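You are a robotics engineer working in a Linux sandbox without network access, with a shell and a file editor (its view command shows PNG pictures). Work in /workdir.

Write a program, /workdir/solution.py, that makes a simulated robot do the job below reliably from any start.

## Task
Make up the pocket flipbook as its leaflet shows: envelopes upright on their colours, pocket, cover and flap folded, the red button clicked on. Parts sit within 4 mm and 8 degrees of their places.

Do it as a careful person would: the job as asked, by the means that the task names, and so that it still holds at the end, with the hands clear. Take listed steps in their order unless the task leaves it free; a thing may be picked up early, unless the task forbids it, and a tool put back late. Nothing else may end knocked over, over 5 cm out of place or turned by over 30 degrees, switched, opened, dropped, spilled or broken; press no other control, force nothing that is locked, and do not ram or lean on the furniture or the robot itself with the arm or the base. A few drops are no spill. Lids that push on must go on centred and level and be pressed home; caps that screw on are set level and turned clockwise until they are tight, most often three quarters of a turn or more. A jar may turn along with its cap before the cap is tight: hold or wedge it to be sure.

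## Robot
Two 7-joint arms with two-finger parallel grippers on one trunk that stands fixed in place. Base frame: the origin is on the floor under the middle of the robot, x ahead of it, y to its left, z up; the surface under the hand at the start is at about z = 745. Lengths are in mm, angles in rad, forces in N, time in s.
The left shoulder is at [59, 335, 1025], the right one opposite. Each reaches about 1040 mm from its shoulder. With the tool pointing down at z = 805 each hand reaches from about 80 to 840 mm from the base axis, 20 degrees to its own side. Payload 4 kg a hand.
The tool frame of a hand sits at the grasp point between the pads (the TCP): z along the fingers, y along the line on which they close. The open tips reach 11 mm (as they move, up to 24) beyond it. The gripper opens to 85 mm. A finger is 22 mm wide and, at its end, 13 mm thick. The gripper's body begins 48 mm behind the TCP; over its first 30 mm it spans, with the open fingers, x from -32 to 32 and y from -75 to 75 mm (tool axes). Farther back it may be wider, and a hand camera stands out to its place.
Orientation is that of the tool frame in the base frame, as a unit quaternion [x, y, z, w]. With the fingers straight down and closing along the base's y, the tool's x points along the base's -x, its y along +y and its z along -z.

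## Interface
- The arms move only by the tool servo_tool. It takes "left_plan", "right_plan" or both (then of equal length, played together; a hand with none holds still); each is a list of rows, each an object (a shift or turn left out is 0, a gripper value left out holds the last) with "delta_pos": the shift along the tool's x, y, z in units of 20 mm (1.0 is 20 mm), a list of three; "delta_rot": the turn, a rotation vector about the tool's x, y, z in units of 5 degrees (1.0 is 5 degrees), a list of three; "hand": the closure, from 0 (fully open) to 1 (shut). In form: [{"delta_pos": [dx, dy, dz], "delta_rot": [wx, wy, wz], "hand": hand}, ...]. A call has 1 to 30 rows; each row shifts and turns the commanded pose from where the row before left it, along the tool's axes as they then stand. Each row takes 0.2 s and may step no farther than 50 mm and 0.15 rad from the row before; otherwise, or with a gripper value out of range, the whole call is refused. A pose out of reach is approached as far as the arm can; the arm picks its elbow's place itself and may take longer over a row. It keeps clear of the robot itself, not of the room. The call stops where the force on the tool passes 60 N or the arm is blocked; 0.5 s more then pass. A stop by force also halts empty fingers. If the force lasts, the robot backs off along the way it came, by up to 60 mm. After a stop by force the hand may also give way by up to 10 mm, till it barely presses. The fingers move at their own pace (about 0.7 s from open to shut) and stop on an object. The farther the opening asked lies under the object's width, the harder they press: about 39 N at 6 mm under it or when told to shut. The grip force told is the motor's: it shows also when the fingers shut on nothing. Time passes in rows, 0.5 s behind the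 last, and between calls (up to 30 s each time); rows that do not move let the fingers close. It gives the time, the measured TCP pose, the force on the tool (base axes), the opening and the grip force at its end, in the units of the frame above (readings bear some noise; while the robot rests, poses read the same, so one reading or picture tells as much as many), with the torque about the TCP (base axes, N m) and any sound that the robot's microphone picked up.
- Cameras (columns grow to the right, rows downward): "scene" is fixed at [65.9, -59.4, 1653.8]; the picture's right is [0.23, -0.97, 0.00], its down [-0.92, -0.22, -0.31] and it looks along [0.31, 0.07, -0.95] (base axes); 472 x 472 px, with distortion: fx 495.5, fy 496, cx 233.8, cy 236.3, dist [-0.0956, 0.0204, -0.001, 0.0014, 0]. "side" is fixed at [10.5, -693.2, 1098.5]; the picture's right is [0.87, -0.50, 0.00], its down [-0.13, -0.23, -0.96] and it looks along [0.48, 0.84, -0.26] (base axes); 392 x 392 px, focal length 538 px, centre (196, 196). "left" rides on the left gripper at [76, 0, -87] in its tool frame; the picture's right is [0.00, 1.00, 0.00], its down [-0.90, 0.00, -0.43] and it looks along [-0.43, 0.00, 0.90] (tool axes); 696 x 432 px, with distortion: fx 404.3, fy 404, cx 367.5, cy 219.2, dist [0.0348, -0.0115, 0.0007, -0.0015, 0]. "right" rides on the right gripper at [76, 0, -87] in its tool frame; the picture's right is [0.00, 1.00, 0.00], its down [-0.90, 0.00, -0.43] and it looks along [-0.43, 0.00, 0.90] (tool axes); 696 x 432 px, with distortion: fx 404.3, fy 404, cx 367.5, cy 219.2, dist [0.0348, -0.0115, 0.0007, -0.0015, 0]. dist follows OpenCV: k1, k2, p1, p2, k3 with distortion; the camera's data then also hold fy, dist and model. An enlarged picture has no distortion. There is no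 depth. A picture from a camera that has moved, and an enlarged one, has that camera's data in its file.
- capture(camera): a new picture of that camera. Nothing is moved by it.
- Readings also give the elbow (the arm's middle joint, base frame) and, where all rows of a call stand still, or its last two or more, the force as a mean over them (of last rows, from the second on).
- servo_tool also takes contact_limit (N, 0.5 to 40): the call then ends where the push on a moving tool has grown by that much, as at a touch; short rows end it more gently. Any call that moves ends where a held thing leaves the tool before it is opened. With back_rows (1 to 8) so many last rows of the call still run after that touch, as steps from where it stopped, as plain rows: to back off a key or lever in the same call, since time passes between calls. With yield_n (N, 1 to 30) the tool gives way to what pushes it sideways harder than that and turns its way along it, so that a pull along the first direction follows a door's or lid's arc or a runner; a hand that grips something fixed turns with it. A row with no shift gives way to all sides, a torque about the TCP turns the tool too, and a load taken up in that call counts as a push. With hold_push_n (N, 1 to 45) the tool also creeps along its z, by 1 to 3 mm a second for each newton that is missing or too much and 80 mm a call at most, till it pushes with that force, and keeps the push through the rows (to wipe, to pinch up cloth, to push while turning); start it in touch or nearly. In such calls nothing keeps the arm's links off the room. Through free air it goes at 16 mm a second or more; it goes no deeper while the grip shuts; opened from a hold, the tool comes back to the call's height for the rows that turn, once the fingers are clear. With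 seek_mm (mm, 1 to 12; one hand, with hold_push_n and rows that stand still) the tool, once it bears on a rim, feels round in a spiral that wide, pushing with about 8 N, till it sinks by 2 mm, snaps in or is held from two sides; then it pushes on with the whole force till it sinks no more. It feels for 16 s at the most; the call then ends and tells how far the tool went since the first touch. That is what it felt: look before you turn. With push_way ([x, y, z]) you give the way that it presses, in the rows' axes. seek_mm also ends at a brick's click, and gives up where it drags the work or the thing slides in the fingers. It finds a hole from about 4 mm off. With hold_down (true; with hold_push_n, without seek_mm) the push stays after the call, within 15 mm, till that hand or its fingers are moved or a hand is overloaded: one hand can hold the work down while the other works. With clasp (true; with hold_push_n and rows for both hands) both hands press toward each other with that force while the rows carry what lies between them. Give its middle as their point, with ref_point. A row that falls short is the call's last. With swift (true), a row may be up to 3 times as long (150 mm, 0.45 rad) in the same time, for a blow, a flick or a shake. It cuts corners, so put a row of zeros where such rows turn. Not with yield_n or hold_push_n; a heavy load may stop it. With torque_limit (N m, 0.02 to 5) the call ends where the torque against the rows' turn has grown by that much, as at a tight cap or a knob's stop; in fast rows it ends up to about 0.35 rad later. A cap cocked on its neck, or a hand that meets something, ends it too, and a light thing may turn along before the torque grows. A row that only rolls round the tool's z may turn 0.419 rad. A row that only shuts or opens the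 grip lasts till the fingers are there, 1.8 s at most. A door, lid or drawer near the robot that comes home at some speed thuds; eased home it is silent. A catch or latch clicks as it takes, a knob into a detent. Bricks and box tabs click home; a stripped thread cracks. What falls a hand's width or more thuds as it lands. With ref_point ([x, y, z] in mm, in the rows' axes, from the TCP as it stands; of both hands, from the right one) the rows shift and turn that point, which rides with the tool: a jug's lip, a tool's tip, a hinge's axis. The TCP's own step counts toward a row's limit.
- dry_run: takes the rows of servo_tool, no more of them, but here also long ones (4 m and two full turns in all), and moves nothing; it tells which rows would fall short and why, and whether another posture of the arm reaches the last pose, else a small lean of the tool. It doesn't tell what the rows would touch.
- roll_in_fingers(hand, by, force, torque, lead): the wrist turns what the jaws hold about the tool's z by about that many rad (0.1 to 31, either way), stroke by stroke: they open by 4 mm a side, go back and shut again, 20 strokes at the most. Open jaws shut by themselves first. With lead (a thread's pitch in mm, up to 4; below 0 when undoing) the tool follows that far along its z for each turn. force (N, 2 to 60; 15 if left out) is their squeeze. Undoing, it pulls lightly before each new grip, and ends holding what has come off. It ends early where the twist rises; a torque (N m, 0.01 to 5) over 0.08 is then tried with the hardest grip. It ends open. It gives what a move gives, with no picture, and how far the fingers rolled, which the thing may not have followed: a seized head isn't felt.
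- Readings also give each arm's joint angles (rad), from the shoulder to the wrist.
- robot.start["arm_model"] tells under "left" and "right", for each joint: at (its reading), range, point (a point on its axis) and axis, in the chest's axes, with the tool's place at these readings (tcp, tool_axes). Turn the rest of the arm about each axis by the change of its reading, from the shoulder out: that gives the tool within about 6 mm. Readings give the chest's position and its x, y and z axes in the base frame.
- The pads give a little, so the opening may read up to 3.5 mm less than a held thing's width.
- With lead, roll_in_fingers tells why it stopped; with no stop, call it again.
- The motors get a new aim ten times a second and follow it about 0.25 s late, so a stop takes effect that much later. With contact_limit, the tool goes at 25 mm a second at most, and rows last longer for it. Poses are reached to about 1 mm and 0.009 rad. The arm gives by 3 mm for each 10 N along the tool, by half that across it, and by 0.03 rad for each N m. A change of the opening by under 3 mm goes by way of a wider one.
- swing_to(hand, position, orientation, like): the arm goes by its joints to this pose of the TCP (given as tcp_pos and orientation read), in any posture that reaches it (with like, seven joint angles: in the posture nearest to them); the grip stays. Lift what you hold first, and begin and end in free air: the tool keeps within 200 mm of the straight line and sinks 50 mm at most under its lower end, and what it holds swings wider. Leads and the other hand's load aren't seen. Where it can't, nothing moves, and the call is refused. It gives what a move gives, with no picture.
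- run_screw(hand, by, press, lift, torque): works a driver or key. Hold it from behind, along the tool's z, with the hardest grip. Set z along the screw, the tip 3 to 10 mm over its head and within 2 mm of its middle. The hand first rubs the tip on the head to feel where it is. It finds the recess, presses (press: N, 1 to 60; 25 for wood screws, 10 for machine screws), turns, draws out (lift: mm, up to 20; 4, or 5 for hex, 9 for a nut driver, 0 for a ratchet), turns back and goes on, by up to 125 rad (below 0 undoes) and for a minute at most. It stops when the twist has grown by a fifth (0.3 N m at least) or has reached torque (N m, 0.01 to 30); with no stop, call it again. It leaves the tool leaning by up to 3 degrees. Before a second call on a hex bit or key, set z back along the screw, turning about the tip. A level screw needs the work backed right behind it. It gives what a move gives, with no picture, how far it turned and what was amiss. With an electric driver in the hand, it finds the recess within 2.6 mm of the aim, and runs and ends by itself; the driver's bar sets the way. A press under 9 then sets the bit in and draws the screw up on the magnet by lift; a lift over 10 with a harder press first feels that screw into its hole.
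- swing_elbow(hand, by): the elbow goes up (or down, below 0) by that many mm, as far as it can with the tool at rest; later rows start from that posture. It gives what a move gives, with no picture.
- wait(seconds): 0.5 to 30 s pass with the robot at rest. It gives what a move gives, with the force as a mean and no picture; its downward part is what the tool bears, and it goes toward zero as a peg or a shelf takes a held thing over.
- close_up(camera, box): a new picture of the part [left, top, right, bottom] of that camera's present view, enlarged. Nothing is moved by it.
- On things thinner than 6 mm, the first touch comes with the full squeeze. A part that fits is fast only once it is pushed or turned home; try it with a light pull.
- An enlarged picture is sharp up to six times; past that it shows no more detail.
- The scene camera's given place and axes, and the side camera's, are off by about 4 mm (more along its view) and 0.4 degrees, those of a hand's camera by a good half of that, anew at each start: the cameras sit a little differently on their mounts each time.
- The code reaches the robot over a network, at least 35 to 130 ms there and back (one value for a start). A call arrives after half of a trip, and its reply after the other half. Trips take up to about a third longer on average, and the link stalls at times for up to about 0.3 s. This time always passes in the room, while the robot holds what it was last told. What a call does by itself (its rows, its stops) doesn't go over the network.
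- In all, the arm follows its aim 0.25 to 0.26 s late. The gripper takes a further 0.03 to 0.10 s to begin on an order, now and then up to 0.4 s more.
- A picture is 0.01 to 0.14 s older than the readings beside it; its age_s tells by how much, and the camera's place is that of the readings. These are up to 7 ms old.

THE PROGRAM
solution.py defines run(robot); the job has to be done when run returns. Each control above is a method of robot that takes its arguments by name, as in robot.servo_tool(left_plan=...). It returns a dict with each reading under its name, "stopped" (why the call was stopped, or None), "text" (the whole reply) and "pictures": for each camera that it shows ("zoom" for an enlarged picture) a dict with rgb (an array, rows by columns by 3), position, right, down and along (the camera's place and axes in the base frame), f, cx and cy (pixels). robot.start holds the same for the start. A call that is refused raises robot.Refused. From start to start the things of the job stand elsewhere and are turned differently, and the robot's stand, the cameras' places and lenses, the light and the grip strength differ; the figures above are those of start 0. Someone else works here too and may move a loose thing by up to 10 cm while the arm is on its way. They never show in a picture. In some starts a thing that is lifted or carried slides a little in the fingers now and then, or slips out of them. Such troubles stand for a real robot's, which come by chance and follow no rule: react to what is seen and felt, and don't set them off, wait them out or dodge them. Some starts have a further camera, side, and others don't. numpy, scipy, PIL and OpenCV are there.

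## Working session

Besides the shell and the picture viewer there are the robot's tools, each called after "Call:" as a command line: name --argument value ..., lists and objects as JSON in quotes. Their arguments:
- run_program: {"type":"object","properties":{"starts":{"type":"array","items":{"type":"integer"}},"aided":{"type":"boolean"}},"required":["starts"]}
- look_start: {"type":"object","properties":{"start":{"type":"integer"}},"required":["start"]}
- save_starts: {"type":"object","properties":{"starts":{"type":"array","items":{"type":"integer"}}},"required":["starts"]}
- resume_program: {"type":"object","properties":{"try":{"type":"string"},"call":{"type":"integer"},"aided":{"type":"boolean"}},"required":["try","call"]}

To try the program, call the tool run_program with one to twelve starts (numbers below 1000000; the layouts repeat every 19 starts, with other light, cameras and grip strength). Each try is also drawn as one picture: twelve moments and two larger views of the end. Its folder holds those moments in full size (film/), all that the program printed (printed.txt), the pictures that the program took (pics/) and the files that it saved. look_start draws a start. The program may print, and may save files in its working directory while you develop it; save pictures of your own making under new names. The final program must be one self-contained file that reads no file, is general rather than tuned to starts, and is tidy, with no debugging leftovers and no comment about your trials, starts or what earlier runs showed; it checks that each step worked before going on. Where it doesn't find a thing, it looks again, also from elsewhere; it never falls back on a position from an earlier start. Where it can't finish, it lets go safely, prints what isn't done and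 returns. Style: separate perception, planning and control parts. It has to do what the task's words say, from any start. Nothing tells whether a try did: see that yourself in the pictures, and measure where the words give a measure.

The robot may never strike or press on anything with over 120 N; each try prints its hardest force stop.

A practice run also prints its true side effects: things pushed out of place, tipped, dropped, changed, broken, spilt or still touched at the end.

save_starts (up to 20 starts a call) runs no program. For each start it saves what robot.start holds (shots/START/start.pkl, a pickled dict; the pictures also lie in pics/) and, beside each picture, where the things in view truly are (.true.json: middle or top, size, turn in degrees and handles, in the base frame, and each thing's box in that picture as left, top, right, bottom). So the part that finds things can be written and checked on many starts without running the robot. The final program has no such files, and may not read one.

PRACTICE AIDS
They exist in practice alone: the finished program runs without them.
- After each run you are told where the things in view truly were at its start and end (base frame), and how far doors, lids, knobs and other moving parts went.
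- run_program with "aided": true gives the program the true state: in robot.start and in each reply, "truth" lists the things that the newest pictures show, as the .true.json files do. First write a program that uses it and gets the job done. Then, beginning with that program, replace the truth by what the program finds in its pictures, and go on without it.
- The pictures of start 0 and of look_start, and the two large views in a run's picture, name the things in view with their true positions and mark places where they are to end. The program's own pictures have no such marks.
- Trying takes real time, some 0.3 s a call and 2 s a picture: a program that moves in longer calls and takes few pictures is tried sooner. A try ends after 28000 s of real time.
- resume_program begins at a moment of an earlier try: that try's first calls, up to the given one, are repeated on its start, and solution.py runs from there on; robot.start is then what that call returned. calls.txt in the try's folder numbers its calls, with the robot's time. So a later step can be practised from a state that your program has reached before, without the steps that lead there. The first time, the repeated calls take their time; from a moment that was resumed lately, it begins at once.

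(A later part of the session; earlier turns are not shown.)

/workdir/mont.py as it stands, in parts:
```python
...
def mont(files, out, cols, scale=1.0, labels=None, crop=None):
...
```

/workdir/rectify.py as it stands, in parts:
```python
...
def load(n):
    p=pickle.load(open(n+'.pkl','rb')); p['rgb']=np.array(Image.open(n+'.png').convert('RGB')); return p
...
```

```bash
cd /workdir; cat src/e_ctl.py src/x_dev.py
```

```text
class Failed(Exception):
    """A step could not be done."""


class Arm:
    """One arm: keeps the pose that was commanded and turns waypoints into rows."""

    def __init__(self, robot, name, readings):
        self.robot, self.name, self.readings = robot, name, readings
        self.model = Kinematics(robot.start["arm_model"][name], np.array(readings["chest position"]))
        self.short = False
        self.sync()

    @property
    def pos(self):
        return np.array(self.readings[self.name + "_tcp_pos"], float)

    @property
    def rot(self):
        return Rotation.from_quat(self.readings[self.name + "_orientation"]).as_matrix()

    @property
    def force(self):
        return np.array(self.readings[self.name + "_ft_force"], float)

    @property
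    def width(self):
        return float(self.readings[self.name + "_gripper_width"])

    @property
    def squeeze(self):
        return float(self.readings[self.name + "_finger_force"])

    @property
    def joints(self):
        return np.array(self.readings[self.name + "_joint angles"], float)

    def sync(self):
        self.aim, self.aim_rot = self.pos, self.rot

    def rows(self, way, step, turn_step):
        pos, rot, rows = self.aim, self.aim_rot, []
        for goal, goal_rot in way:
            spin = Rotation.from_matrix(rot.T @ goal_rot).as_rotvec()
            count = max(1, int(np.ceil(max(np.linalg.norm(goal - pos) / step, np.linalg.norm(spin) / turn_step))))
            for _ in range(count):
                rows.append({"delta_pos": (rot.T @ (goal - pos) / count / 20).tolist(),
                             "delta_rot": (np.degrees(spin / count) / 5).tolist()})
                rot = rot @ Rotation.from_rotvec(spin / count).as_matrix()
            pos = goal
        return rows

    def play(self, rows, **limits):
        """Run rows; True if a touch stopped them."""
        self.short = False
        for first in range(0, len(rows), 30):
            reply = self.robot.servo_tool(**{self.name + "_plan": rows[first:first + 30]}, **limits)
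            self.readings.update(reply)
            self.short = "out of reach" in reply["text"]
            if reply["stopped"] or self.short:
                self.sync()
                return bool(reply["stopped"])
        return False

    def follow(self, way, step=40.0, turn_step=0.12, width=None, rest=0, **limits):
        rows = self.rows(way, step, turn_step) + [{} for _ in range(rest)]
        if width is not None:
            rows[0]["hand"] = closure(width)
        self.aim, self.aim_rot = way[-1]
        return self.play(rows, **limits)

    def go(self, pos, rot=None, **options):
        return self.follow([(np.asarray(pos, float), self.aim_rot if rot is None else rot)], **options)

    def shift(self, by, **options):
        return self.go(self.aim + by, **options)

    def trim(self, pos, within=0.6):
        """In free air, take out the error with which the pose was reached."""
        for _ in range(3):
            error = pos - self.pos
            if np.linalg.norm(error) < within:
                return
            self.shift(0.7 * error)

    def touch(self, by, limit, step=2.0):
        """Move in a line until something is felt; True if it was."""
        start, line = self.aim, by / np.linalg.norm(by)
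        rot = self.aim_rot
        felt = self.shift(by, step=step, contact_limit=limit)
        if felt:
            self.aim, self.aim_rot = start + line * ((self.pos - start) @ line), rot
        return felt

    def press(self, force, way=-UP, along=(), step=3.0, lead=3, stay=False):
        """Push with a force while moving through the shifts `along`; with `stay` the push lasts after the call."""
        rot, start = self.aim_rot, self.aim
        rows = [{} for _ in range(lead)] + self.rows([(start + by, rot) for by in along], step, 1.0)
        end = start + along[-1] if len(along) else start
        self.play(rows, hold_push_n=force, push_way=(rot.T @ way).tolist(), **({"hold_down": True} if stay else {}))
        give = 0.15 + 0.15 * (rot[:, 2] @ way) ** 2
        self.aim, self.aim_rot = end + way * ((self.pos - end) @ way - give * (self.force @ way)), rot

    def grip(self, width):
        self.play([{"hand": closure(width)}, {}])

    def swing(self, pos, rot, joints):
        self.readings.update(self.robot.swing_to(
            hand=self.name, position=pos.tolist(), orientation=Rotation.from_matrix(rot).as_quat().tolist(),
            like=joints.tolist()))
        self.aim, self.aim_rot = pos, rot


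def closure(width):
    return float(np.clip(1 - width / FULL_OPEN, 0, 1))

# ---- experiment helpers
import pickle
from PIL import Image
np.set_printoptions(precision=1,suppress=True,linewidth=170)
Z=UP
MODEL=%MODEL%
def cs(a): return np.cos(np.radians(a)),np.sin(np.radians(a))
def proj(pic,P):
    d=np.atleast_2d(P)-pic['position']
    x=d@pic['right']/(d@pic['along']);y=d@pic['down']/(d@pic['along'])
    if 'dist' in pic:
        k1,k2,p1,p2,k3=pic['dist'];r2=x*x+y*y;k=1+k1*r2+k2*r2**2+k3*r2**3
        x,y=x*k+2*p1*x*y+p2*(r2+2*x*x),y*k+p1*(r2+2*y*y)+2*p2*x*y
    return np.c_[pic['cx']+pic['f']*x,pic['cy']+pic.get('fy',pic['f'])*y]
def save(pic,name):
    Image.fromarray(pic['rgb']).save(name+'.png')
    pickle.dump({k:v for k,v in pic.items() if k!='rgb'},open(name+'.pkl','wb'))
class Dev:
    def __init__(s,robot,B):
        s.r=robot; s.B=B; s.rd=dict(robot.start)
        if 'arm_model' not in robot.start: robot.start['arm_model']=MODEL
        s.L=Arm(robot,'left',s.rd); s.R=Arm(robot,'right',s.rd); s.cams={}
    def cam(s,c):
        if c not in s.cams or c in('left','right'): s.cams[c]=s.r.capture(camera=c)['pictures'][c]
        return s.cams[c]
    def zoom(s,name,c,r=70,cam='side'):
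        pic=s.cam(cam); H,W=pic['rgb'].shape[:2]
        u,v=proj(pic,c)[0]; r=r*pic['f']/np.linalg.norm(c-pic['position'])
        o=s.r.close_up(camera=cam,box=[int(b) for b in np.clip([u-r,v-r,u+r,v+r],0,[W,H,W,H])])
        if name: save(o['pictures']['zoom'],name)
        return o
    def info(s,tag,pic=None,c=(-20,-10,25),r=110,cams=('side','scene')):
        T=[]
        for cam in cams: T+=s.zoom(pic and pic+'_'+cam,s.B.at(*c),r,cam).get('truth',[])
        d={t['name'].split()[-1]:t['now'] for t in T if 'now' in t}
        bk=[(s.B.local(t['centre'])[:2],t['yaw'],t['tilt']) for t in T if t['name']=='scored flipbook']
        print(tag,' '.join(f'{k[0]}{d[k]:.0f}' for k in ('gusset','pocket','spine','cover','wing','flap') if k in d),*(bk[0] if bk else ()),'FL',np.round(s.L.force@s.B.rot),'FR',np.round(s.R.force@s.B.rot),flush=True)
        return T
    def extra(s,tag=''):
        t=[e for e in s.rd['text'].split('chest axes')[1].split('\n')[1:] if 'changed by as much' not in e]
        if t or s.rd['stopped']: print('  >>',tag,s.rd['stopped'],t)
    def swing(s,a,poses,width=None):
        best=max(range(-20,81,10),key=lambda sw:min(a.model.ease(a.model.posture(p,R,sw)) for p,R in poses)-abs(sw-30)*0.002)
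        p,R=poses[0]; q=a.model.posture(p,R,best)
        print('swing',a.name,best,round(min(a.model.ease(a.model.posture(p,R,best)) for p,R in poses),2),np.round(q,2).tolist())
        if a.pos[2]<860: a.go([*a.pos[:2],880],step=30)
        if width is not None: a.grip(width)
        a.swing(p,R,q)
    def park(s,a): s.swing(a,[(np.array([400,330*a.model.outward,950]),turn(Z,-60*-a.model.outward)@DOWN)])
    def hold(s,a,u,v,z,R,w=0,f=4):
        off=lowpt(R,w); B=s.B
        s.swing(a,[(B.at(u,v,z+100)-off,R),(B.at(u,v,z)-off,R)],w)
        a.go(B.at(u,v,z+8)-off,R,step=20)
        a.go(B.at(u,v,z-6)-off,R,step=2,contact_limit=2); print('hold',B.local(a.pos+off))
        push(a,f,stay=True)
def fork(R,w,toward):
    return R@np.array([0,np.sign(R[:,1]@toward)*w/2,tip_reach(w)])
def lowpt(R,w):
    c=[R@np.array([x,sg*y,tip_reach(w)]) for x in(-8,8) for y in (w/2,w/2+6.35) for sg in(1,-1)]
    z=min(q[2] for q in c); return np.mean([q for q in c if q[2]<z+0.3],0)
def push(a,f,by=(0,0,0),n=4,stay=False,**kw):
    rows=[{'delta_pos':(a.aim_rot.T@np.array(by,float)/n/20).tolist()} for _ in range(n)]
    if stay: kw['hold_down']=True
    a.play(rows,hold_push_n=f,push_way=(a.aim_rot.T@-Z).tolist(),**kw); a.sync(); a.aim=a.aim-0.27*f*Z

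class Pan:
    def __init__(s,B,az,H,S,Lp,side): s.B=B; s.az=az; s.out=B.rot@heading(az); s.H=H; s.S=S; s.L=Lp; s.side=B.rot@np.array(side,float)
    def on(s,g,T,r,n=-0.5):
        c1,s1=cs(g); c,sn=cs(T)
        return s.B.origin+s.side+s.out*(s.H+s.S*c1+r*c-n*sn)+Z*(0.5+s.S*s1+r*sn+n*c)
    def edge(s,T,lap,g=0):
        return s.on(g,T,s.L)-lap*(s.out*cs(65)[0]+Z*cs(65)[1])
def shut_at(a,P,Q,w0,out):
    rows=[]
    for w in np.linspace(w0,0,int(w0/7)+1)[1:]:
        way=[(P-fork(Q,w,out) if w else P-Q[:,2]*24,Q)]; r=a.rows(way,40,1); r[0]['hand']=closure(w); rows+=r; a.aim=way[0][0]
    a.play(rows+[{}])
def both(d,wl,wr):
    rl=sum([d.L.rows([w],1e3,10) if not setattr(d.L,'nx',w) and False else one(d.L,w) for w in wl],[]); rr=sum([one(d.R,w) for w in wr],[])
    d.rd.update(d.r.servo_tool(left_plan=rl,right_plan=rr))
def one(a,w):
    r=a.rows([w],1e3,10); a.aim,a.aim_rot=w; return r
```

```bash
cd /workdir; cat expl.py
```

```text
def hold_book(d,B):
    L=d.L; Q=B.tool(0,25,180); off=lowpt(Q,0)
    d.swing(L,[(B.at(-4,35,100)-off,Q),(B.at(-4,35,0)-off,Q)],0)
    L.go(B.at(-4,35,12)-off,step=20); L.touch(-16*Z,2); L.press(22,stay=True); print('hold',B.local(L.pos+off))
def pocket(d,B):
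    L,R=d.L,d.R
    hold_book(d,B)
    P=Pan(B,-90,60,4.7,36,(33,0,0))
    Q=B.tool(75,32,0); off=lowpt(Q,0); lead=off+13.5*B.v
    d.swing(R,[(B.at(33,-106,100)-lead,Q),(B.at(33,-106,3)-lead,Q),(B.at(45,-34,3)-lead,Q)],0)
    R.go(B.at(33,-106,12)-lead,Q,step=20); R.go(B.at(33,-106,4)-lead,step=4)
    print(R.touch(14*B.v,2,1),B.local(R.pos+lead))
    R.press(2.5,B.v,[P.on(0,t,36)-P.on(0,20,36) for t in (30,40,50)],step=3,lead=2); print(B.local(R.pos+lead),B.local(R.aim+lead)); d.info('lift','plift')
    R.follow([(P.on(10,t,r)-5*B.u*(t>100)-lead,Q) for t,r in((90,18),(105,22),(120,26),(135,30),(150,35),(164,39))],step=5); d.info('swept')
    R.touch(-14*Z,3); R.press(25,stay=True); print(B.local(R.pos+off)); d.info('press')
    L.shift(10*Z,step=2); L.shift(60*Z-30*B.u,step=15)
def scoop(d,a,P,T0,lam=8,w=64,V=(-20,0,40),Tend=74):
    B=d.B; Q=B.tool(0,lam,P.az); off=fork(Q,w,P.out)
    e=P.on(0,T0,P.L); s=e+6*P.out; s[2]=TABLE
    d.swing(a,[(s+110*Z-off,Q),(s-off,Q),(B.at(0,0,10)+P.side-off,Q)],w)
    a.go(s+8*Z-off,Q,step=20); a.touch(-14*Z,1.5); print('table',B.local(a.pos+off))
    a.press(1.5,-Z,[-(10+0.14*(e[2]-TABLE))*P.out],step=2,lead=0); print('edge',B.local(a.pos+off),a.force@B.rot); d.info('edge',None,V)
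    a.press(2.5,-P.out,[P.on(0,t,P.L)-e for t in np.linspace(T0,Tend,9)[1:]],step=P.L/14,lead=1); p=a.pos+off; print(B.local(p),np.linalg.norm(p-P.on(0,0,0))); d.info('lift','lift',V)
def pinchpose(P,g,T,r,n):
    Q=P.B.tool(0,90-T,P.az); return P.on(g,T,r,n)-Q[:,2]*24,Q
def cover(d,B):
    L,R=d.L,d.R
    P=Pan(B,180,43,8.7,83,(0,30,0)); V=(-20,0,40)
    scoop(d,L,P,3.7)
    w=50; Q=B.tool(0,25,180); off=fork(Q,w,P.out)
    L.shift(10*(P.on(0,70,1)-P.on(0,70,0)),step=4)
    L.follow([(P.on(0,55,102)-off,Q),(P.on(0,30,100)-off,Q),(P.on(0,6,92)-off,Q)],step=15,width=w); d.info('dropped',None,V)
    print(L.follow([(P.on(0,t,r)-off,Q) for t,r in ((10,72),(25,66),(40,62),(52,58))]+[pinchpose(P,10,86,50,1.6)],step=5,contact_limit=5)); d.info('ready',None,V); L.grip(0); print(L.width,L.squeeze); d.info('pinched',None,V); assert L.width>3
    for seg in ([(30,94),(55,99)],[(85,100),(108,100)]):
        L.follow([pinchpose(P,*s,50,1.6) for s in seg],step=3,rest=2); d.info(f'stand {seg[-1]}',None,V)
    L.follow([pinchpose(P,58,98,50,1.6)],step=3)
    QR=B.tool(75,32,0); oR=lowpt(QR,0)
    R.shift(12*Z,step=3); R.go(B.at(50,-40,12)-oR,step=4); d.info('hop',None,V)
    R.touch(-17*Z,3); R.press(14,stay=True); print(B.local(R.pos+oR)); d.info('hopped',None,V)
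    L.grip(40); d.info('open',None,V)
def cover2(d,B):
    L,R=d.L,d.R
    P=Pan(B,180,43,8.7,83,(0,26,0)); V=(-10,0,30)
    QR=B.tool(75,32,0); oR=lowpt(QR,0)
    Q=B.tool(0,25,180); off=Q@np.array([0,np.sign(Q[:,1]@B.u)*6.35,24])
    L.shift(46*(-L.rot[:,2]),step=10)
    L.follow([(P.on(50,80,103)-off,Q)],step=15,width=0)
    L.follow([(P.on(50,55,100)-off,Q),(P.on(50,52,70)-off,Q),(P.on(50,70,60)-off,Q),(P.on(55,90,60)-off,Q)],step=12); d.info('behind',None,V)
    print(L.follow([(P.on(*s)-off,Q) for s in((62,105,60),(66,115,58),(72,125,55),(78,135,52),(84,145,48),(88,152,46),(92,158,45),(94,162,45))],step=5,contact_limit=2.5)); d.info('162','a162',V)
    R.shift(5*Z,step=2); R.follow([(B.at(u,v,z)-oR,QR) for u,v,z in ((56,-42,6),(66,-42,16),(72,-35,18))],step=4); d.info('off','off',V)
    R.touch(-22*Z,4,3); R.press(14,stay=True); d.info('flap held',None,V)
    lo=lowpt(Q,0)
    L.follow([(P.on(95,t,45)-off,Q) for t in (167,171,175,180,187)],step=2,contact_limit=3); L.aim_rot=Q; print('touch',B.local(L.pos+lo)); d.info('touch','touch',V)
    search(d,L,lo,11.5,V)
def search(d,a,lo,seat,V,f=8):
    B=d.B; a.press(f); u0=B.local(a.pos+lo)[0]; print(B.local(a.pos+lo)); d.info('pressed','pressed',V)
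    for k,goal in enumerate((-1.5,1.5,-3,3,-4.5,4.5)):
        if B.local(a.pos+lo)[2]<seat: break
        a.press(f,along=[(u0+goal-B.local(a.pos+lo)[0])*1.2*B.u],step=0.4,lead=1); print(goal,B.local(a.pos+lo)); d.info(f'drag{k}',f'drag{k}',V)
TIPC=np.array([[x,y,z] for x in(-9,9) for y,z in((-5,24),(5,24),(-12.5,17.5),(12.5,17.5))])
def behind(P,Q,g,T,r):
    n=P.on(g,T,r,-1)-P.on(g,T,r,0); off=lowpt(Q,0)
    h=((TIPC@Q.T-off)@-n).max()
    return P.on(g,T,r,-0.5-h)-off,Q
def flap2(d,B):
    L,R=d.L,d.R; V=(25,-5,15)
    P=Pan(B,0,43,10.8,36,(0,-22,0))
    w=36; Q=B.tool(0,25,0); off=fork(Q,w,P.out)
    R.follow([(B.at(98,-22,30)-off,Q),(B.at(96,-22,10)-off,Q)],step=15,width=w); R.trim(B.at(96,-22,8)-off)
    R.go(B.at(90,-22,6)-off,step=4); print(B.local(R.pos+off))
    print(R.follow([(P.on(*s)-off,Q) for s in [(0,14,24),(4,32,18),(10,48,13),(25,68,12),(45,88,12),(65,108,13),(85,125,14),(98,140,14.5)]],step=2.5,contact_limit=6),B.local(R.pos+off)); d.info('stood',None,V,50)
    R.shift(-45*Q[:,2],step=8); d.info('let go',None,V,50)
    P=Pan(B,0,43,10.8,36,(0,-37,0)); Q=B.tool(15,40,-75); lo=lowpt(Q,0)
    R.shift(30*B.u-15*B.v,width=0); R.go(B.at(85,-37,55)-lo,Q); R.go(B.at(80,-37,22)-lo,step=10); R.trim(B.at(80,-37,22)-lo)
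    for seg in ([(50,80,14),(62,100,15)],[(75,120,16),(86,140,18)],[(93,152,20),(95,160,21)],[(94,170,21),(92,185,21)]):
        print(R.follow([behind(P,Q,*s) for s in seg],step=3,contact_limit=3),B.local(R.pos+lo)); d.info(f'sweep {seg[-1]}',f'sweep{seg[-1][1]}',V,50)
    R.aim_rot=Q; search(d,R,lo,14,V,6); R.press(8,stay=True); print(B.local(R.pos+lo))
    L.shift(30*Z,step=4); L.shift(50*Z-40*B.u+20*B.v); d.info('Lup','Lup',V,50)
```

```bash
cd /workdir; sed -n '/experiment/,$p' runs/014_start12/solution.py | tail -80; echo ------; sed -n '/^def run/,$p' runs/038_start12/solution.py; echo -----;  sed -n '/^def run/,$p' runs/044_start12/solution.py
```

```text
    d=np.atleast_2d(P)-pic['position']
    x=d@pic['right']/(d@pic['along']);y=d@pic['down']/(d@pic['along'])
    if 'dist' in pic:
        k1,k2,p1,p2,k3=pic['dist'];r2=x*x+y*y;k=1+k1*r2+k2*r2**2+k3*r2**3
        x,y=x*k+2*p1*x*y+p2*(r2+2*x*x),y*k+p1*(r2+2*y*y)+2*p2*x*y
    return np.c_[pic['cx']+pic['f']*x,pic['cy']+pic.get('fy',pic['f'])*y]
def save(pic,name):
    Image.fromarray(pic['rgb']).save(name+'.png')
    pickle.dump({k:v for k,v in pic.items() if k!='rgb'},open(name+'.pkl','wb'))
class Dev:
    def __init__(s,robot,B):
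        s.r=robot; s.B=B; s.rd=dict(robot.start)
        if 'arm_model' not in robot.start: robot.start['arm_model']=MODEL
        s.L=Arm(robot,'left',s.rd); s.R=Arm(robot,'right',s.rd); s.cams={}
    def cam(s,c):
        if c not in s.cams or c in('left','right'): s.cams[c]=s.r.capture(camera=c)['pictures'][c]
        return s.cams[c]
    def zoom(s,name,c,r=70,cam='side'):
        pic=s.cam(cam); H,W=pic['rgb'].shape[:2]
        u,v=proj(pic,c)[0]; r=r*pic['f']/np.linalg.norm(c-pic['position'])
        o=s.r.close_up(camera=cam,box=[int(b) for b in np.clip([u-r,v-r,u+r,v+r],0,[W,H,W,H])])
        if name: save(o['pictures']['zoom'],name)
        return o
    def info(s,tag,pic=None,c=(-20,-10,25),r=110,cams=('side','scene')):
        T=[]
        for cam in cams: T+=s.zoom(pic and pic+'_'+cam,s.B.at(*c),r,cam).get('truth',[])
        d={t['name'].split()[-1]:t['now'] for t in T if 'now' in t}
        bk=[(s.B.local(t['centre'])[:2],t['yaw'],t['tilt']) for t in T if t['name']=='scored flipbook']
        print(tag,{k:d[k] for k in ('gusset','pocket','spine','cover','wing','flap') if k in d},*bk[:1],'FL',s.L.force@s.B.rot,'FR',s.R.force@s.B.rot,flush=True)
        return T
    def extra(s,tag=''):
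        t=[e for e in s.rd['text'].split('chest axes')[1].split('\n')[1:] if 'changed by as much' not in e]
        if t or s.rd['stopped']: print('  >>',tag,s.rd['stopped'],t)
    def swing(s,a,poses,width=None):
        best=max(range(-20,81,10),key=lambda sw:min(a.model.ease(a.model.posture(p,R,sw)) for p,R in poses)-abs(sw-30)*0.002)
        p,R=poses[0]; q=a.model.posture(p,R,best)
        print('swing',a.name,best,round(min(a.model.ease(a.model.posture(p,R,best)) for p,R in poses),2),np.round(q,2).tolist())
        if a.pos[2]<860: a.go([*a.pos[:2],880],step=30)
        if width is not None: a.grip(width)
        a.swing(p,R,q)
    def park(s,a): s.swing(a,[(np.array([400,330*a.model.outward,950]),turn(Z,-60*-a.model.outward)@DOWN)])
    def hold(s,a,u,v,z,R,w=0,f=4):
        off=lowpt(R,w); B=s.B
        s.swing(a,[(B.at(u,v,z+100)-off,R),(B.at(u,v,z)-off,R)],w)
        a.settle(B.at(u,v,z+8)-off,R,step=20)
        a.go(B.at(u,v,z-6)-off,R,step=2,contact_limit=2); print('hold',B.local(a.pos+off))
        a.shift(-f*Z,step=1,rest=2)
def fork(R,w,toward):
    return R@np.array([0,np.sign(R[:,1]@toward)*w/2,tip_reach(w)])
def lowpt(R,w):
    c=[R@np.array([x,sg*y,tip_reach(w)]) for x in(-8,8) for y in (w/2,w/2+6.35) for sg in(1,-1)]
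    z=min(q[2] for q in c); return np.mean([q for q in c if q[2]<z+0.3],0)
def run(robot):
    B=Frame(481,-29,-108.8); d=Dev(robot,B); L,R=d.L,d.R
    for name,a,c,yaw,(u,v) in [('blue',R,[514,-235],-75,(0,31)),('green',R,[431,-257],-75,(-93.2,-31)),('red',L,[483,156],-87,(-93.2,31)),('cream',L,[397,151],-87,(0,-31))]:
        E=Frame(*c,yaw); Q=E.tool(); r=tip_reach(62)
        d.swing(a,[(E.at(0,0,120),Q),(E.at(0,0,30),Q),(B.at(u,v,30),B.tool())],74)
        a.settle(E.at(0,0,11.8+r),Q,step=25)
        a.grip(58); print(name,a.width,a.squeeze)
        a.shift(40*Z,step=20)
        a.settle(B.at(u,v,45),B.tool())
        a.go(B.at(u,v,8+r),step=10)
        a.go(B.at(u,v,-3+r),step=2,contact_limit=2)
        a.grip(69); a.shift(30*Z,step=20); a.grip(0)
        a.go(B.at(u,v,12+24),step=10)
        a.go(B.at(u,v,24),step=2,contact_limit=3)
        a.shift(-4.5*Z,step=1,rest=4); print(a.force); d.extra()
        a.shift(50*Z,step=20)
        if name in('green','cream'): d.park(a)
    T=d.info('env','env')
    print([(B.local(t['centre']),t['yaw'],t['tilt']) for t in T if 'hook' in t['name']][:4])
    Q=B.tool(-90,25,180); d.hold(L,-22,8,4,Q,44)
    d.info('held','held')
    w=46; Q=B.tool(90,25,-90); off=fork(Q,w,-B.v)
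    d.swing(R,[(B.at(29,-106,100)-off,Q),(B.at(29,-106,4)-off,Q),(B.at(29,-40,4)-off,Q)],w)
    R.settle(B.at(29,-106,12)-off,Q,step=20)
    R.go(B.at(29,-106,4)-off,step=4); R.go(B.at(29,-95,4)-off,step=4)
    for lo,hi in((10,60),(60,100),(100,130)):
        R.follow([(B.at(29,-64.7-r*cs(t)[0],1+r*cs(t)[1])-off,Q) for t in np.arange(lo,hi+1,10) for r in [np.interp(t,[10,130],[30,24])]],step=5,rest=3)
        d.info(f'arc{hi}',f'arc{hi}')
------
def run(robot):
    B=Frame(482,-32,-108.3); d=Dev(robot,B); L,R=d.L,d.R; V=(35,-5,15)
    L.aim_rot=B.tool(0,25,180); L.press(12,stay=True); print(B.local(L.pos+lowpt(L.rot,0)))
    R.shift(25*Z+10*B.u,step=4); d.info('free','free',V,70)
    P=Pan(B,0,43,10.8,36,(0,-22,0))
    w=24; Q=B.tool(0,8,0); off=fork(Q,w,P.out); a=R; T0=8
    R.go(P.on(0,0,43)+50*Z-off,Q,width=w,turn_step=0.15)
    e=P.on(0,T0,P.L); s=e+6*P.out; s[2]=TABLE
    a.go(s+8*Z-off,Q,step=20); a.touch(-14*Z,1.5); print('table',B.local(a.pos+off))
    a.press(1.5,-Z,[-(10+0.14*(e[2]-TABLE))*P.out],step=2,lead=0); print('edge',B.local(a.pos+off),a.force@B.rot); d.info('edge','edge',V,70)
    a.press(2.5,-P.out,[P.on(0,t,P.L)-e for t in np.linspace(T0,70,7)[1:]],step=P.L/14,lead=1); p=a.pos+off; print(B.local(p),np.linalg.norm(p-P.on(0,0,0))); d.info('lift','lift',V,70)
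    a.shift(8*(P.on(0,70,1)-P.on(0,70,0)),step=4); a.shift(15*Z+25*B.u,step=10); d.info('dropped','dropped',V,70)
-----
def run(robot):
    B=Frame(485.8,-32,-108.8); d=Dev(robot,B); L,R=d.L,d.R; V=(20,0,18)
    b=np.array([338,53,745.]); Q=B.tool(-90,15,180); L.aim_rot=Q
    L.go(b+4.8*Z-24*Q[:,2],step=6); L.trim(b+4.8*Z-24*Q[:,2]); L.grip(0); print(L.width,L.squeeze); held=L.rot.T@(b-L.pos); held[1]=0; print(held)
    L.shift(40*Z,step=10); T=d.zoom('held',L.pos+L.rot@held,30,'left'); print([t for t in T['truth'] if 'button' in t['name']],L.pos+L.rot@held)
    Q=B.tool(195,15,105); s=B.at(20,0,0)-Q@held
    d.swing(L,[(s+70*Z+60*B.v-40*B.u,Q),(s+20*Z,Q)])
    L.go(s+38*Z,step=15); L.trim(s+38*Z); d.zoom('above',B.at(20,0,25),35,'left'); save(d.cam('left'),'abovefull')
    L.go(s+23*Z,step=5); L.trim(s+23*Z,0.3); d.zoom('near',B.at(20,0,22),25,'left'); T=d.info('near','near',V,40); print([(B.local(t['centre']),t['tilt']) for t in T if 'button' in t['name']])
    print(L.touch(-14*Z,3,1),B.local(L.pos+L.rot@held)); d.extra(); d.info('touch','touch',V,40)
    for f in (6,12,20,30):
        L.press(f,lead=5); print(f,B.local(L.pos+L.rot@held)); d.extra(); T=d.info('press',f'press{f}',V,40); print([(B.local(t['centre']),t['tilt']) for t in T if 'button' in t['name']][:1])
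```

```bash
cd /workdir; cat layouts.py rectify.py mont.py top.py mkx.py; python3 -c "
import json
L=json.load(open('lay.json'))
print(type(L), L[0] if isinstance(L,list) else list(L.items())[0])
"; ls shots shots/0 shots/0/pics view | head -100; nproc; free -g
```

```text
import json,glob,numpy as np
def things(i):
    seen={}
    for f in glob.glob(f'/workdir/shots/{i}/pics/*.true.json'):
        for t in json.load(open(f))['things']:
            seen[(t['name'],tuple(t['centre']))]=t
    return list(seen.values())
import numpy as np, pickle, cv2
from PIL import Image
from lib0 import *
def load(n):
    p=pickle.load(open(n+'.pkl','rb')); p['rgb']=np.array(Image.open(n+'.png').convert('RGB')); return p
def rect(pic,O,ex,ey,xr,yr,s):
    xs=np.arange(xr[0],xr[1],1/s); ys=np.arange(yr[1],yr[0],-1/s)
    X,Y=np.meshgrid(xs,ys)
    P=O+X[...,None]*ex+Y[...,None]*ey
    uv=proj(pic,P.reshape(-1,3)).reshape(*X.shape,2).astype(np.float32)
    return cv2.remap(pic['rgb'],uv[...,0]-0.5,uv[...,1]-0.5,cv2.INTER_LINEAR)
def grid(im,xr,yr,s,g=10):
    im=im.copy()
    for x in np.arange(np.ceil(xr[0]/g)*g,xr[1],g):
        c=int((x-xr[0])*s); im[:,c]=im[:,c]*0.6+np.array([0,255,255])*0.4
        cv2.putText(im,str(int(x)),(c+1,10),0,0.33,(255,0,255),1)
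    for y in np.arange(np.ceil(yr[0]/g)*g,yr[1],g):
        r=min(im.shape[0]-1,int((yr[1]-y)*s)); im[r]=im[r]*0.6+np.array([0,255,255])*0.4
        cv2.putText(im,str(int(y)),(1,r-1),0,0.33,(255,0,255),1)
    return im
import sys
from PIL import Image, ImageDraw
def mont(files, out, cols, scale=1.0, labels=None, crop=None):
    ims=[Image.open(f).convert('RGB') if isinstance(f,str) else Image.fromarray(f) for f in files]
    if crop: ims=[i.crop(crop) for i in ims]
    ims=[i.resize((int(i.width*scale),int(i.height*scale)),Image.LANCZOS) for i in ims]
    w=max(i.width for i in ims);h=max(i.height for i in ims)
    rows=(len(ims)+cols-1)//cols
    M=Image.new('RGB',(w*cols,h*rows))
    for k,i in enumerate(ims):
        M.paste(i,((k%cols)*w,(k//cols)*h))
        ImageDraw.Draw(M).text(((k%cols)*w+3,(k//cols)*h+3),labels[k] if labels else (files[k].split('/')[-1] if isinstance(files[k],str) else str(k)),fill=(255,255,0),stroke_width=1,stroke_fill=(0,0,0))
    M.save(out)
if __name__=='__main__':
    mont(sys.argv[4:],sys.argv[1],int(sys.argv[2]),float(sys.argv[3]))
exec(open('src/a_geom.py').read())
from layouts import things
import json
LAY=json.load(open('lay.json'))
S=0.52; W,H=int(760*S),int(620*S)
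def px(p): return np.c_[(380-np.array(p)[:,1])*S,(830-np.array(p)[:,0])*S].astype(np.int32)
def rect(F,u0,u1,v0,v1): return px([F.at(u0,v0),F.at(u1,v0),F.at(u1,v1),F.at(u0,v1)])
ims=[]
for i in range(19):
    im=np.full((H,W,3),235,np.uint8); l=LAY[str(i)]; B=Frame(*l['book'])
    for t in things(i):
        if 'size' in t and t['name']!='scored flipbook':
            F=Frame(*t['centre'][:2],t['yaw']); a,b=t['size'][0]/2,t['size'][1]/2
            cv2.polylines(im,[rect(F,-a,a,-b,b)],True,(0,0,255) if 'button' in t['name'] else (90,90,90),2 if 'button' in t['name'] else 1)
    for r in((-43,43,-60,60),(-134.5,-43,-60,60),(43,88,-45,45),(-39,39,-98,-60)): cv2.polylines(im,[rect(B,*r)],True,(200,60,0),1)
    cv2.line(im,(0,int(600*S)),(W,int(600*S)),(0,150,0),1); cv2.rectangle(im,(0,0),(W-1,H-1),(0,0,0),1)
    cv2.putText(im,str(i),(4,18),0,0.6,(0,0,0),2); ims.append(im)
ims.append(ims[0]*0)
cv2.imwrite('view/a.png',np.vstack([np.hstack(ims[k:k+4]) for k in range(0,20,4)]))
import pickle
m=pickle.load(open('shots/12/start.pkl','rb'))['arm_model']
src=''.join(open('src/'+f).read() for f in('a_geom.py','c_kin.py','d_hand.py','e_ctl.py','x_dev.py')).replace('%MODEL%',repr(m))
open('solution.py','w').write(src+open('expl.py').read()+open('exp.py').read())
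<class 'dict'> ('0', {'book': [326.0, 0.0, -69.0], 'rests': [[407.0, 190.0, 7.0], [390.0, -194.0, 5.0]], 'button': [485.0, 4.0], 'leaflet': [636.0, 41.0, -89.0]})
shots:
0
1
10
1004
1005
101
102
103
11
12
13
14
15
16
17
18
19
2
20006
3
38
4
5
6
7
8
9

shots/0:
pics
start.pkl

shots/0/pics:
000_left.json
000_left.png
000_left.true.json
000_right.json
000_right.png
000_right.true.json
000_scene.json
000_scene.png
000_scene.true.json
000_side.json
000_side.png
000_side.true.json

view:
a.png
b.png
2
               total        used        free      shared  buff/cache   available
Mem:               3           0           3           0           0           3
Swap:              0           0           0
```

```bash
cd /workdir; python3 top.py; python3 -c "
from mont import mont
mont([f'shots/{i}/pics/000_scene.png' for i in range(12)],'view/b.png',4,1.0,labels=[str(i) for i in range(12)])
"; cat shots/0/pics/000_scene.true.json | head -c 3000; cat shots/0/pics/000_scene.json
```

```text
{"time_s": 0.0, "things": [{"name": "scored flipbook", "centre": [326.0, 0.0, 755.0], "size": [86.0, 120.0, 19.0], "yaw": -69.0, "tilt": 0, "foot_top_z": [745.0, 764.0], "box": [204, 221, 258, 287]}, {"name": "hook-backed envelope", "centre": [450.0, 196.0, 759.0], "size": [62.0, 44.0, 3.0], "yaw": -83.0, "tilt": 0, "foot_top_z": [758.0, 761.0], "box": [133, 159, 167, 183]}, {"name": "hook-backed envelope", "centre": [347.0, -198.0, 759.0], "size": [62.0, 44.0, 3.0], "yaw": -85.0, "tilt": 0, "foot_top_z": [758.0, 761.0], "box": [317, 251, 353, 279]}, {"name": "hook-backed envelope", "centre": [432.0, -191.0, 759.0], "size": [62.0, 44.0, 3.0], "yaw": -85.0, "tilt": 0, "foot_top_z": [758.0, 761.0], "box": [322, 209, 356, 235]}, {"name": "hook-backed envelope", "centre": [365.0, 185.0, 759.0],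 "size": [62.0, 44.0, 3.0], "yaw": -83.0, "tilt": 0, "foot_top_z": [758.0, 761.0], "box": [125, 199, 160, 224]}, {"name": "closure button", "centre": [485.0, 4.0, 751.0], "size": [18.0, 18.0, 12.0], "yaw": -83.0, "tilt": 0, "foot_top_z": [745.0, 757.0], "box": [242, 173, 252, 184]}, {"name": "tall fir half", "centre": [531.0, 310.0, 797.0], "size": [54.0, 3.0, 92.0], "yaw": -90.0, "tilt": 0, "foot_top_z": [751.0, 843.0], "box": [97, 103, 122, 129]}, {"name": "pocket flipbook leaflet", "centre": [636.0, 41.0, 878.0], "size": [420.0, 193.0, 265.0], "yaw": -89.0, "tilt": 0, "foot_top_z": [745.0, 1010.0], "box": [136, -8, 384, 172]}, {"name": "window wall", "centre": [469.0, 330.0, 780.0], "size": [55.0, 3.0, 58.0], "yaw": -90.0, "tilt": 0, "foot_top_z": [751.0, 809.0], "box": [70, 134, 103, 153]}, {"name": "envelope rest", "centre": [407.0, 190.0, 751.0], "size": [150.0, 52.0, 13.0], "yaw": 7.0, "tilt": 0, "foot_top_z": [745.0, 758.0], "box": [128, 156, 166, 230]}, {"name": "snowy roof", "centre": [372.0, 298.0, 775.0], "size": [76.0, 76.0, 61.0], "yaw": -90.0, "tilt": 0, "foot_top_z": [745.0, 806.0], "box": [67, 172, 115, 219]}, {"name": "gable wall", "centre": [531.0, 394.0, 806.0], "size": [62.0, 3.0, 110.0], "yaw": -90.0, "tilt": 0, "foot_top_z": [751.0, 861.0], "box": [46, 89, 86, 122]}, {"name": "short fir half", "centre": [469.0, 414.0, 785.0], "size": [54.0, 3.0, 68.0], "yaw": -90.0, "tilt": 0, "foot_top_z": [751.0, 820.0], "box": [37, 124, 65, 145]}, {"name": "envelope rest", "centre": [390.0, -194.0, 751.0], "size": [150.0, 52.0, 13.0], "yaw": 5.0, "tilt": 0, "foot_top_z": [745.0, 758.0], "box": [319, 206, 352, 284]}, {"name": "scored flipbook cover", "centre": [292.0, 87.0, 751.0], "handles": [[261.0, 110.0, 755.0]], "moves": "turns", "axis": [0.93, 0.36, 0.0], "pivot":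 [307.0, 48.0, 746.0], "now": 6.9, "shut_open": [90.0, 0.0], "box": [157, 228, 208, 292]}, {"name": "scored flipbook spine", "centre": [308.0, 44.0, 746.0], "moves": "turns", "axis": [0.93, 0.36, 0.0], "pivot": [310.0, 40.0, 746.0], "now": -0.0, "shut_open": [90.0, 0.0], "box": [200, 227, 212, 288]}]}{"position": [65.9, -59.4, 1653.8], "right": [0.2308, -0.973, 0.0], "down": [-0.9236, -0.2191, -0.3145], "along": [0.306, 0.0726, -0.9493], "f": 495.5, "cx": 233.8, "cy": 236.3, "fy": 496.0, "dist": [-0.0956, 0.0204, -0.001, 0.0014, 0], "model": "radial", "age_s": 0.046}
```

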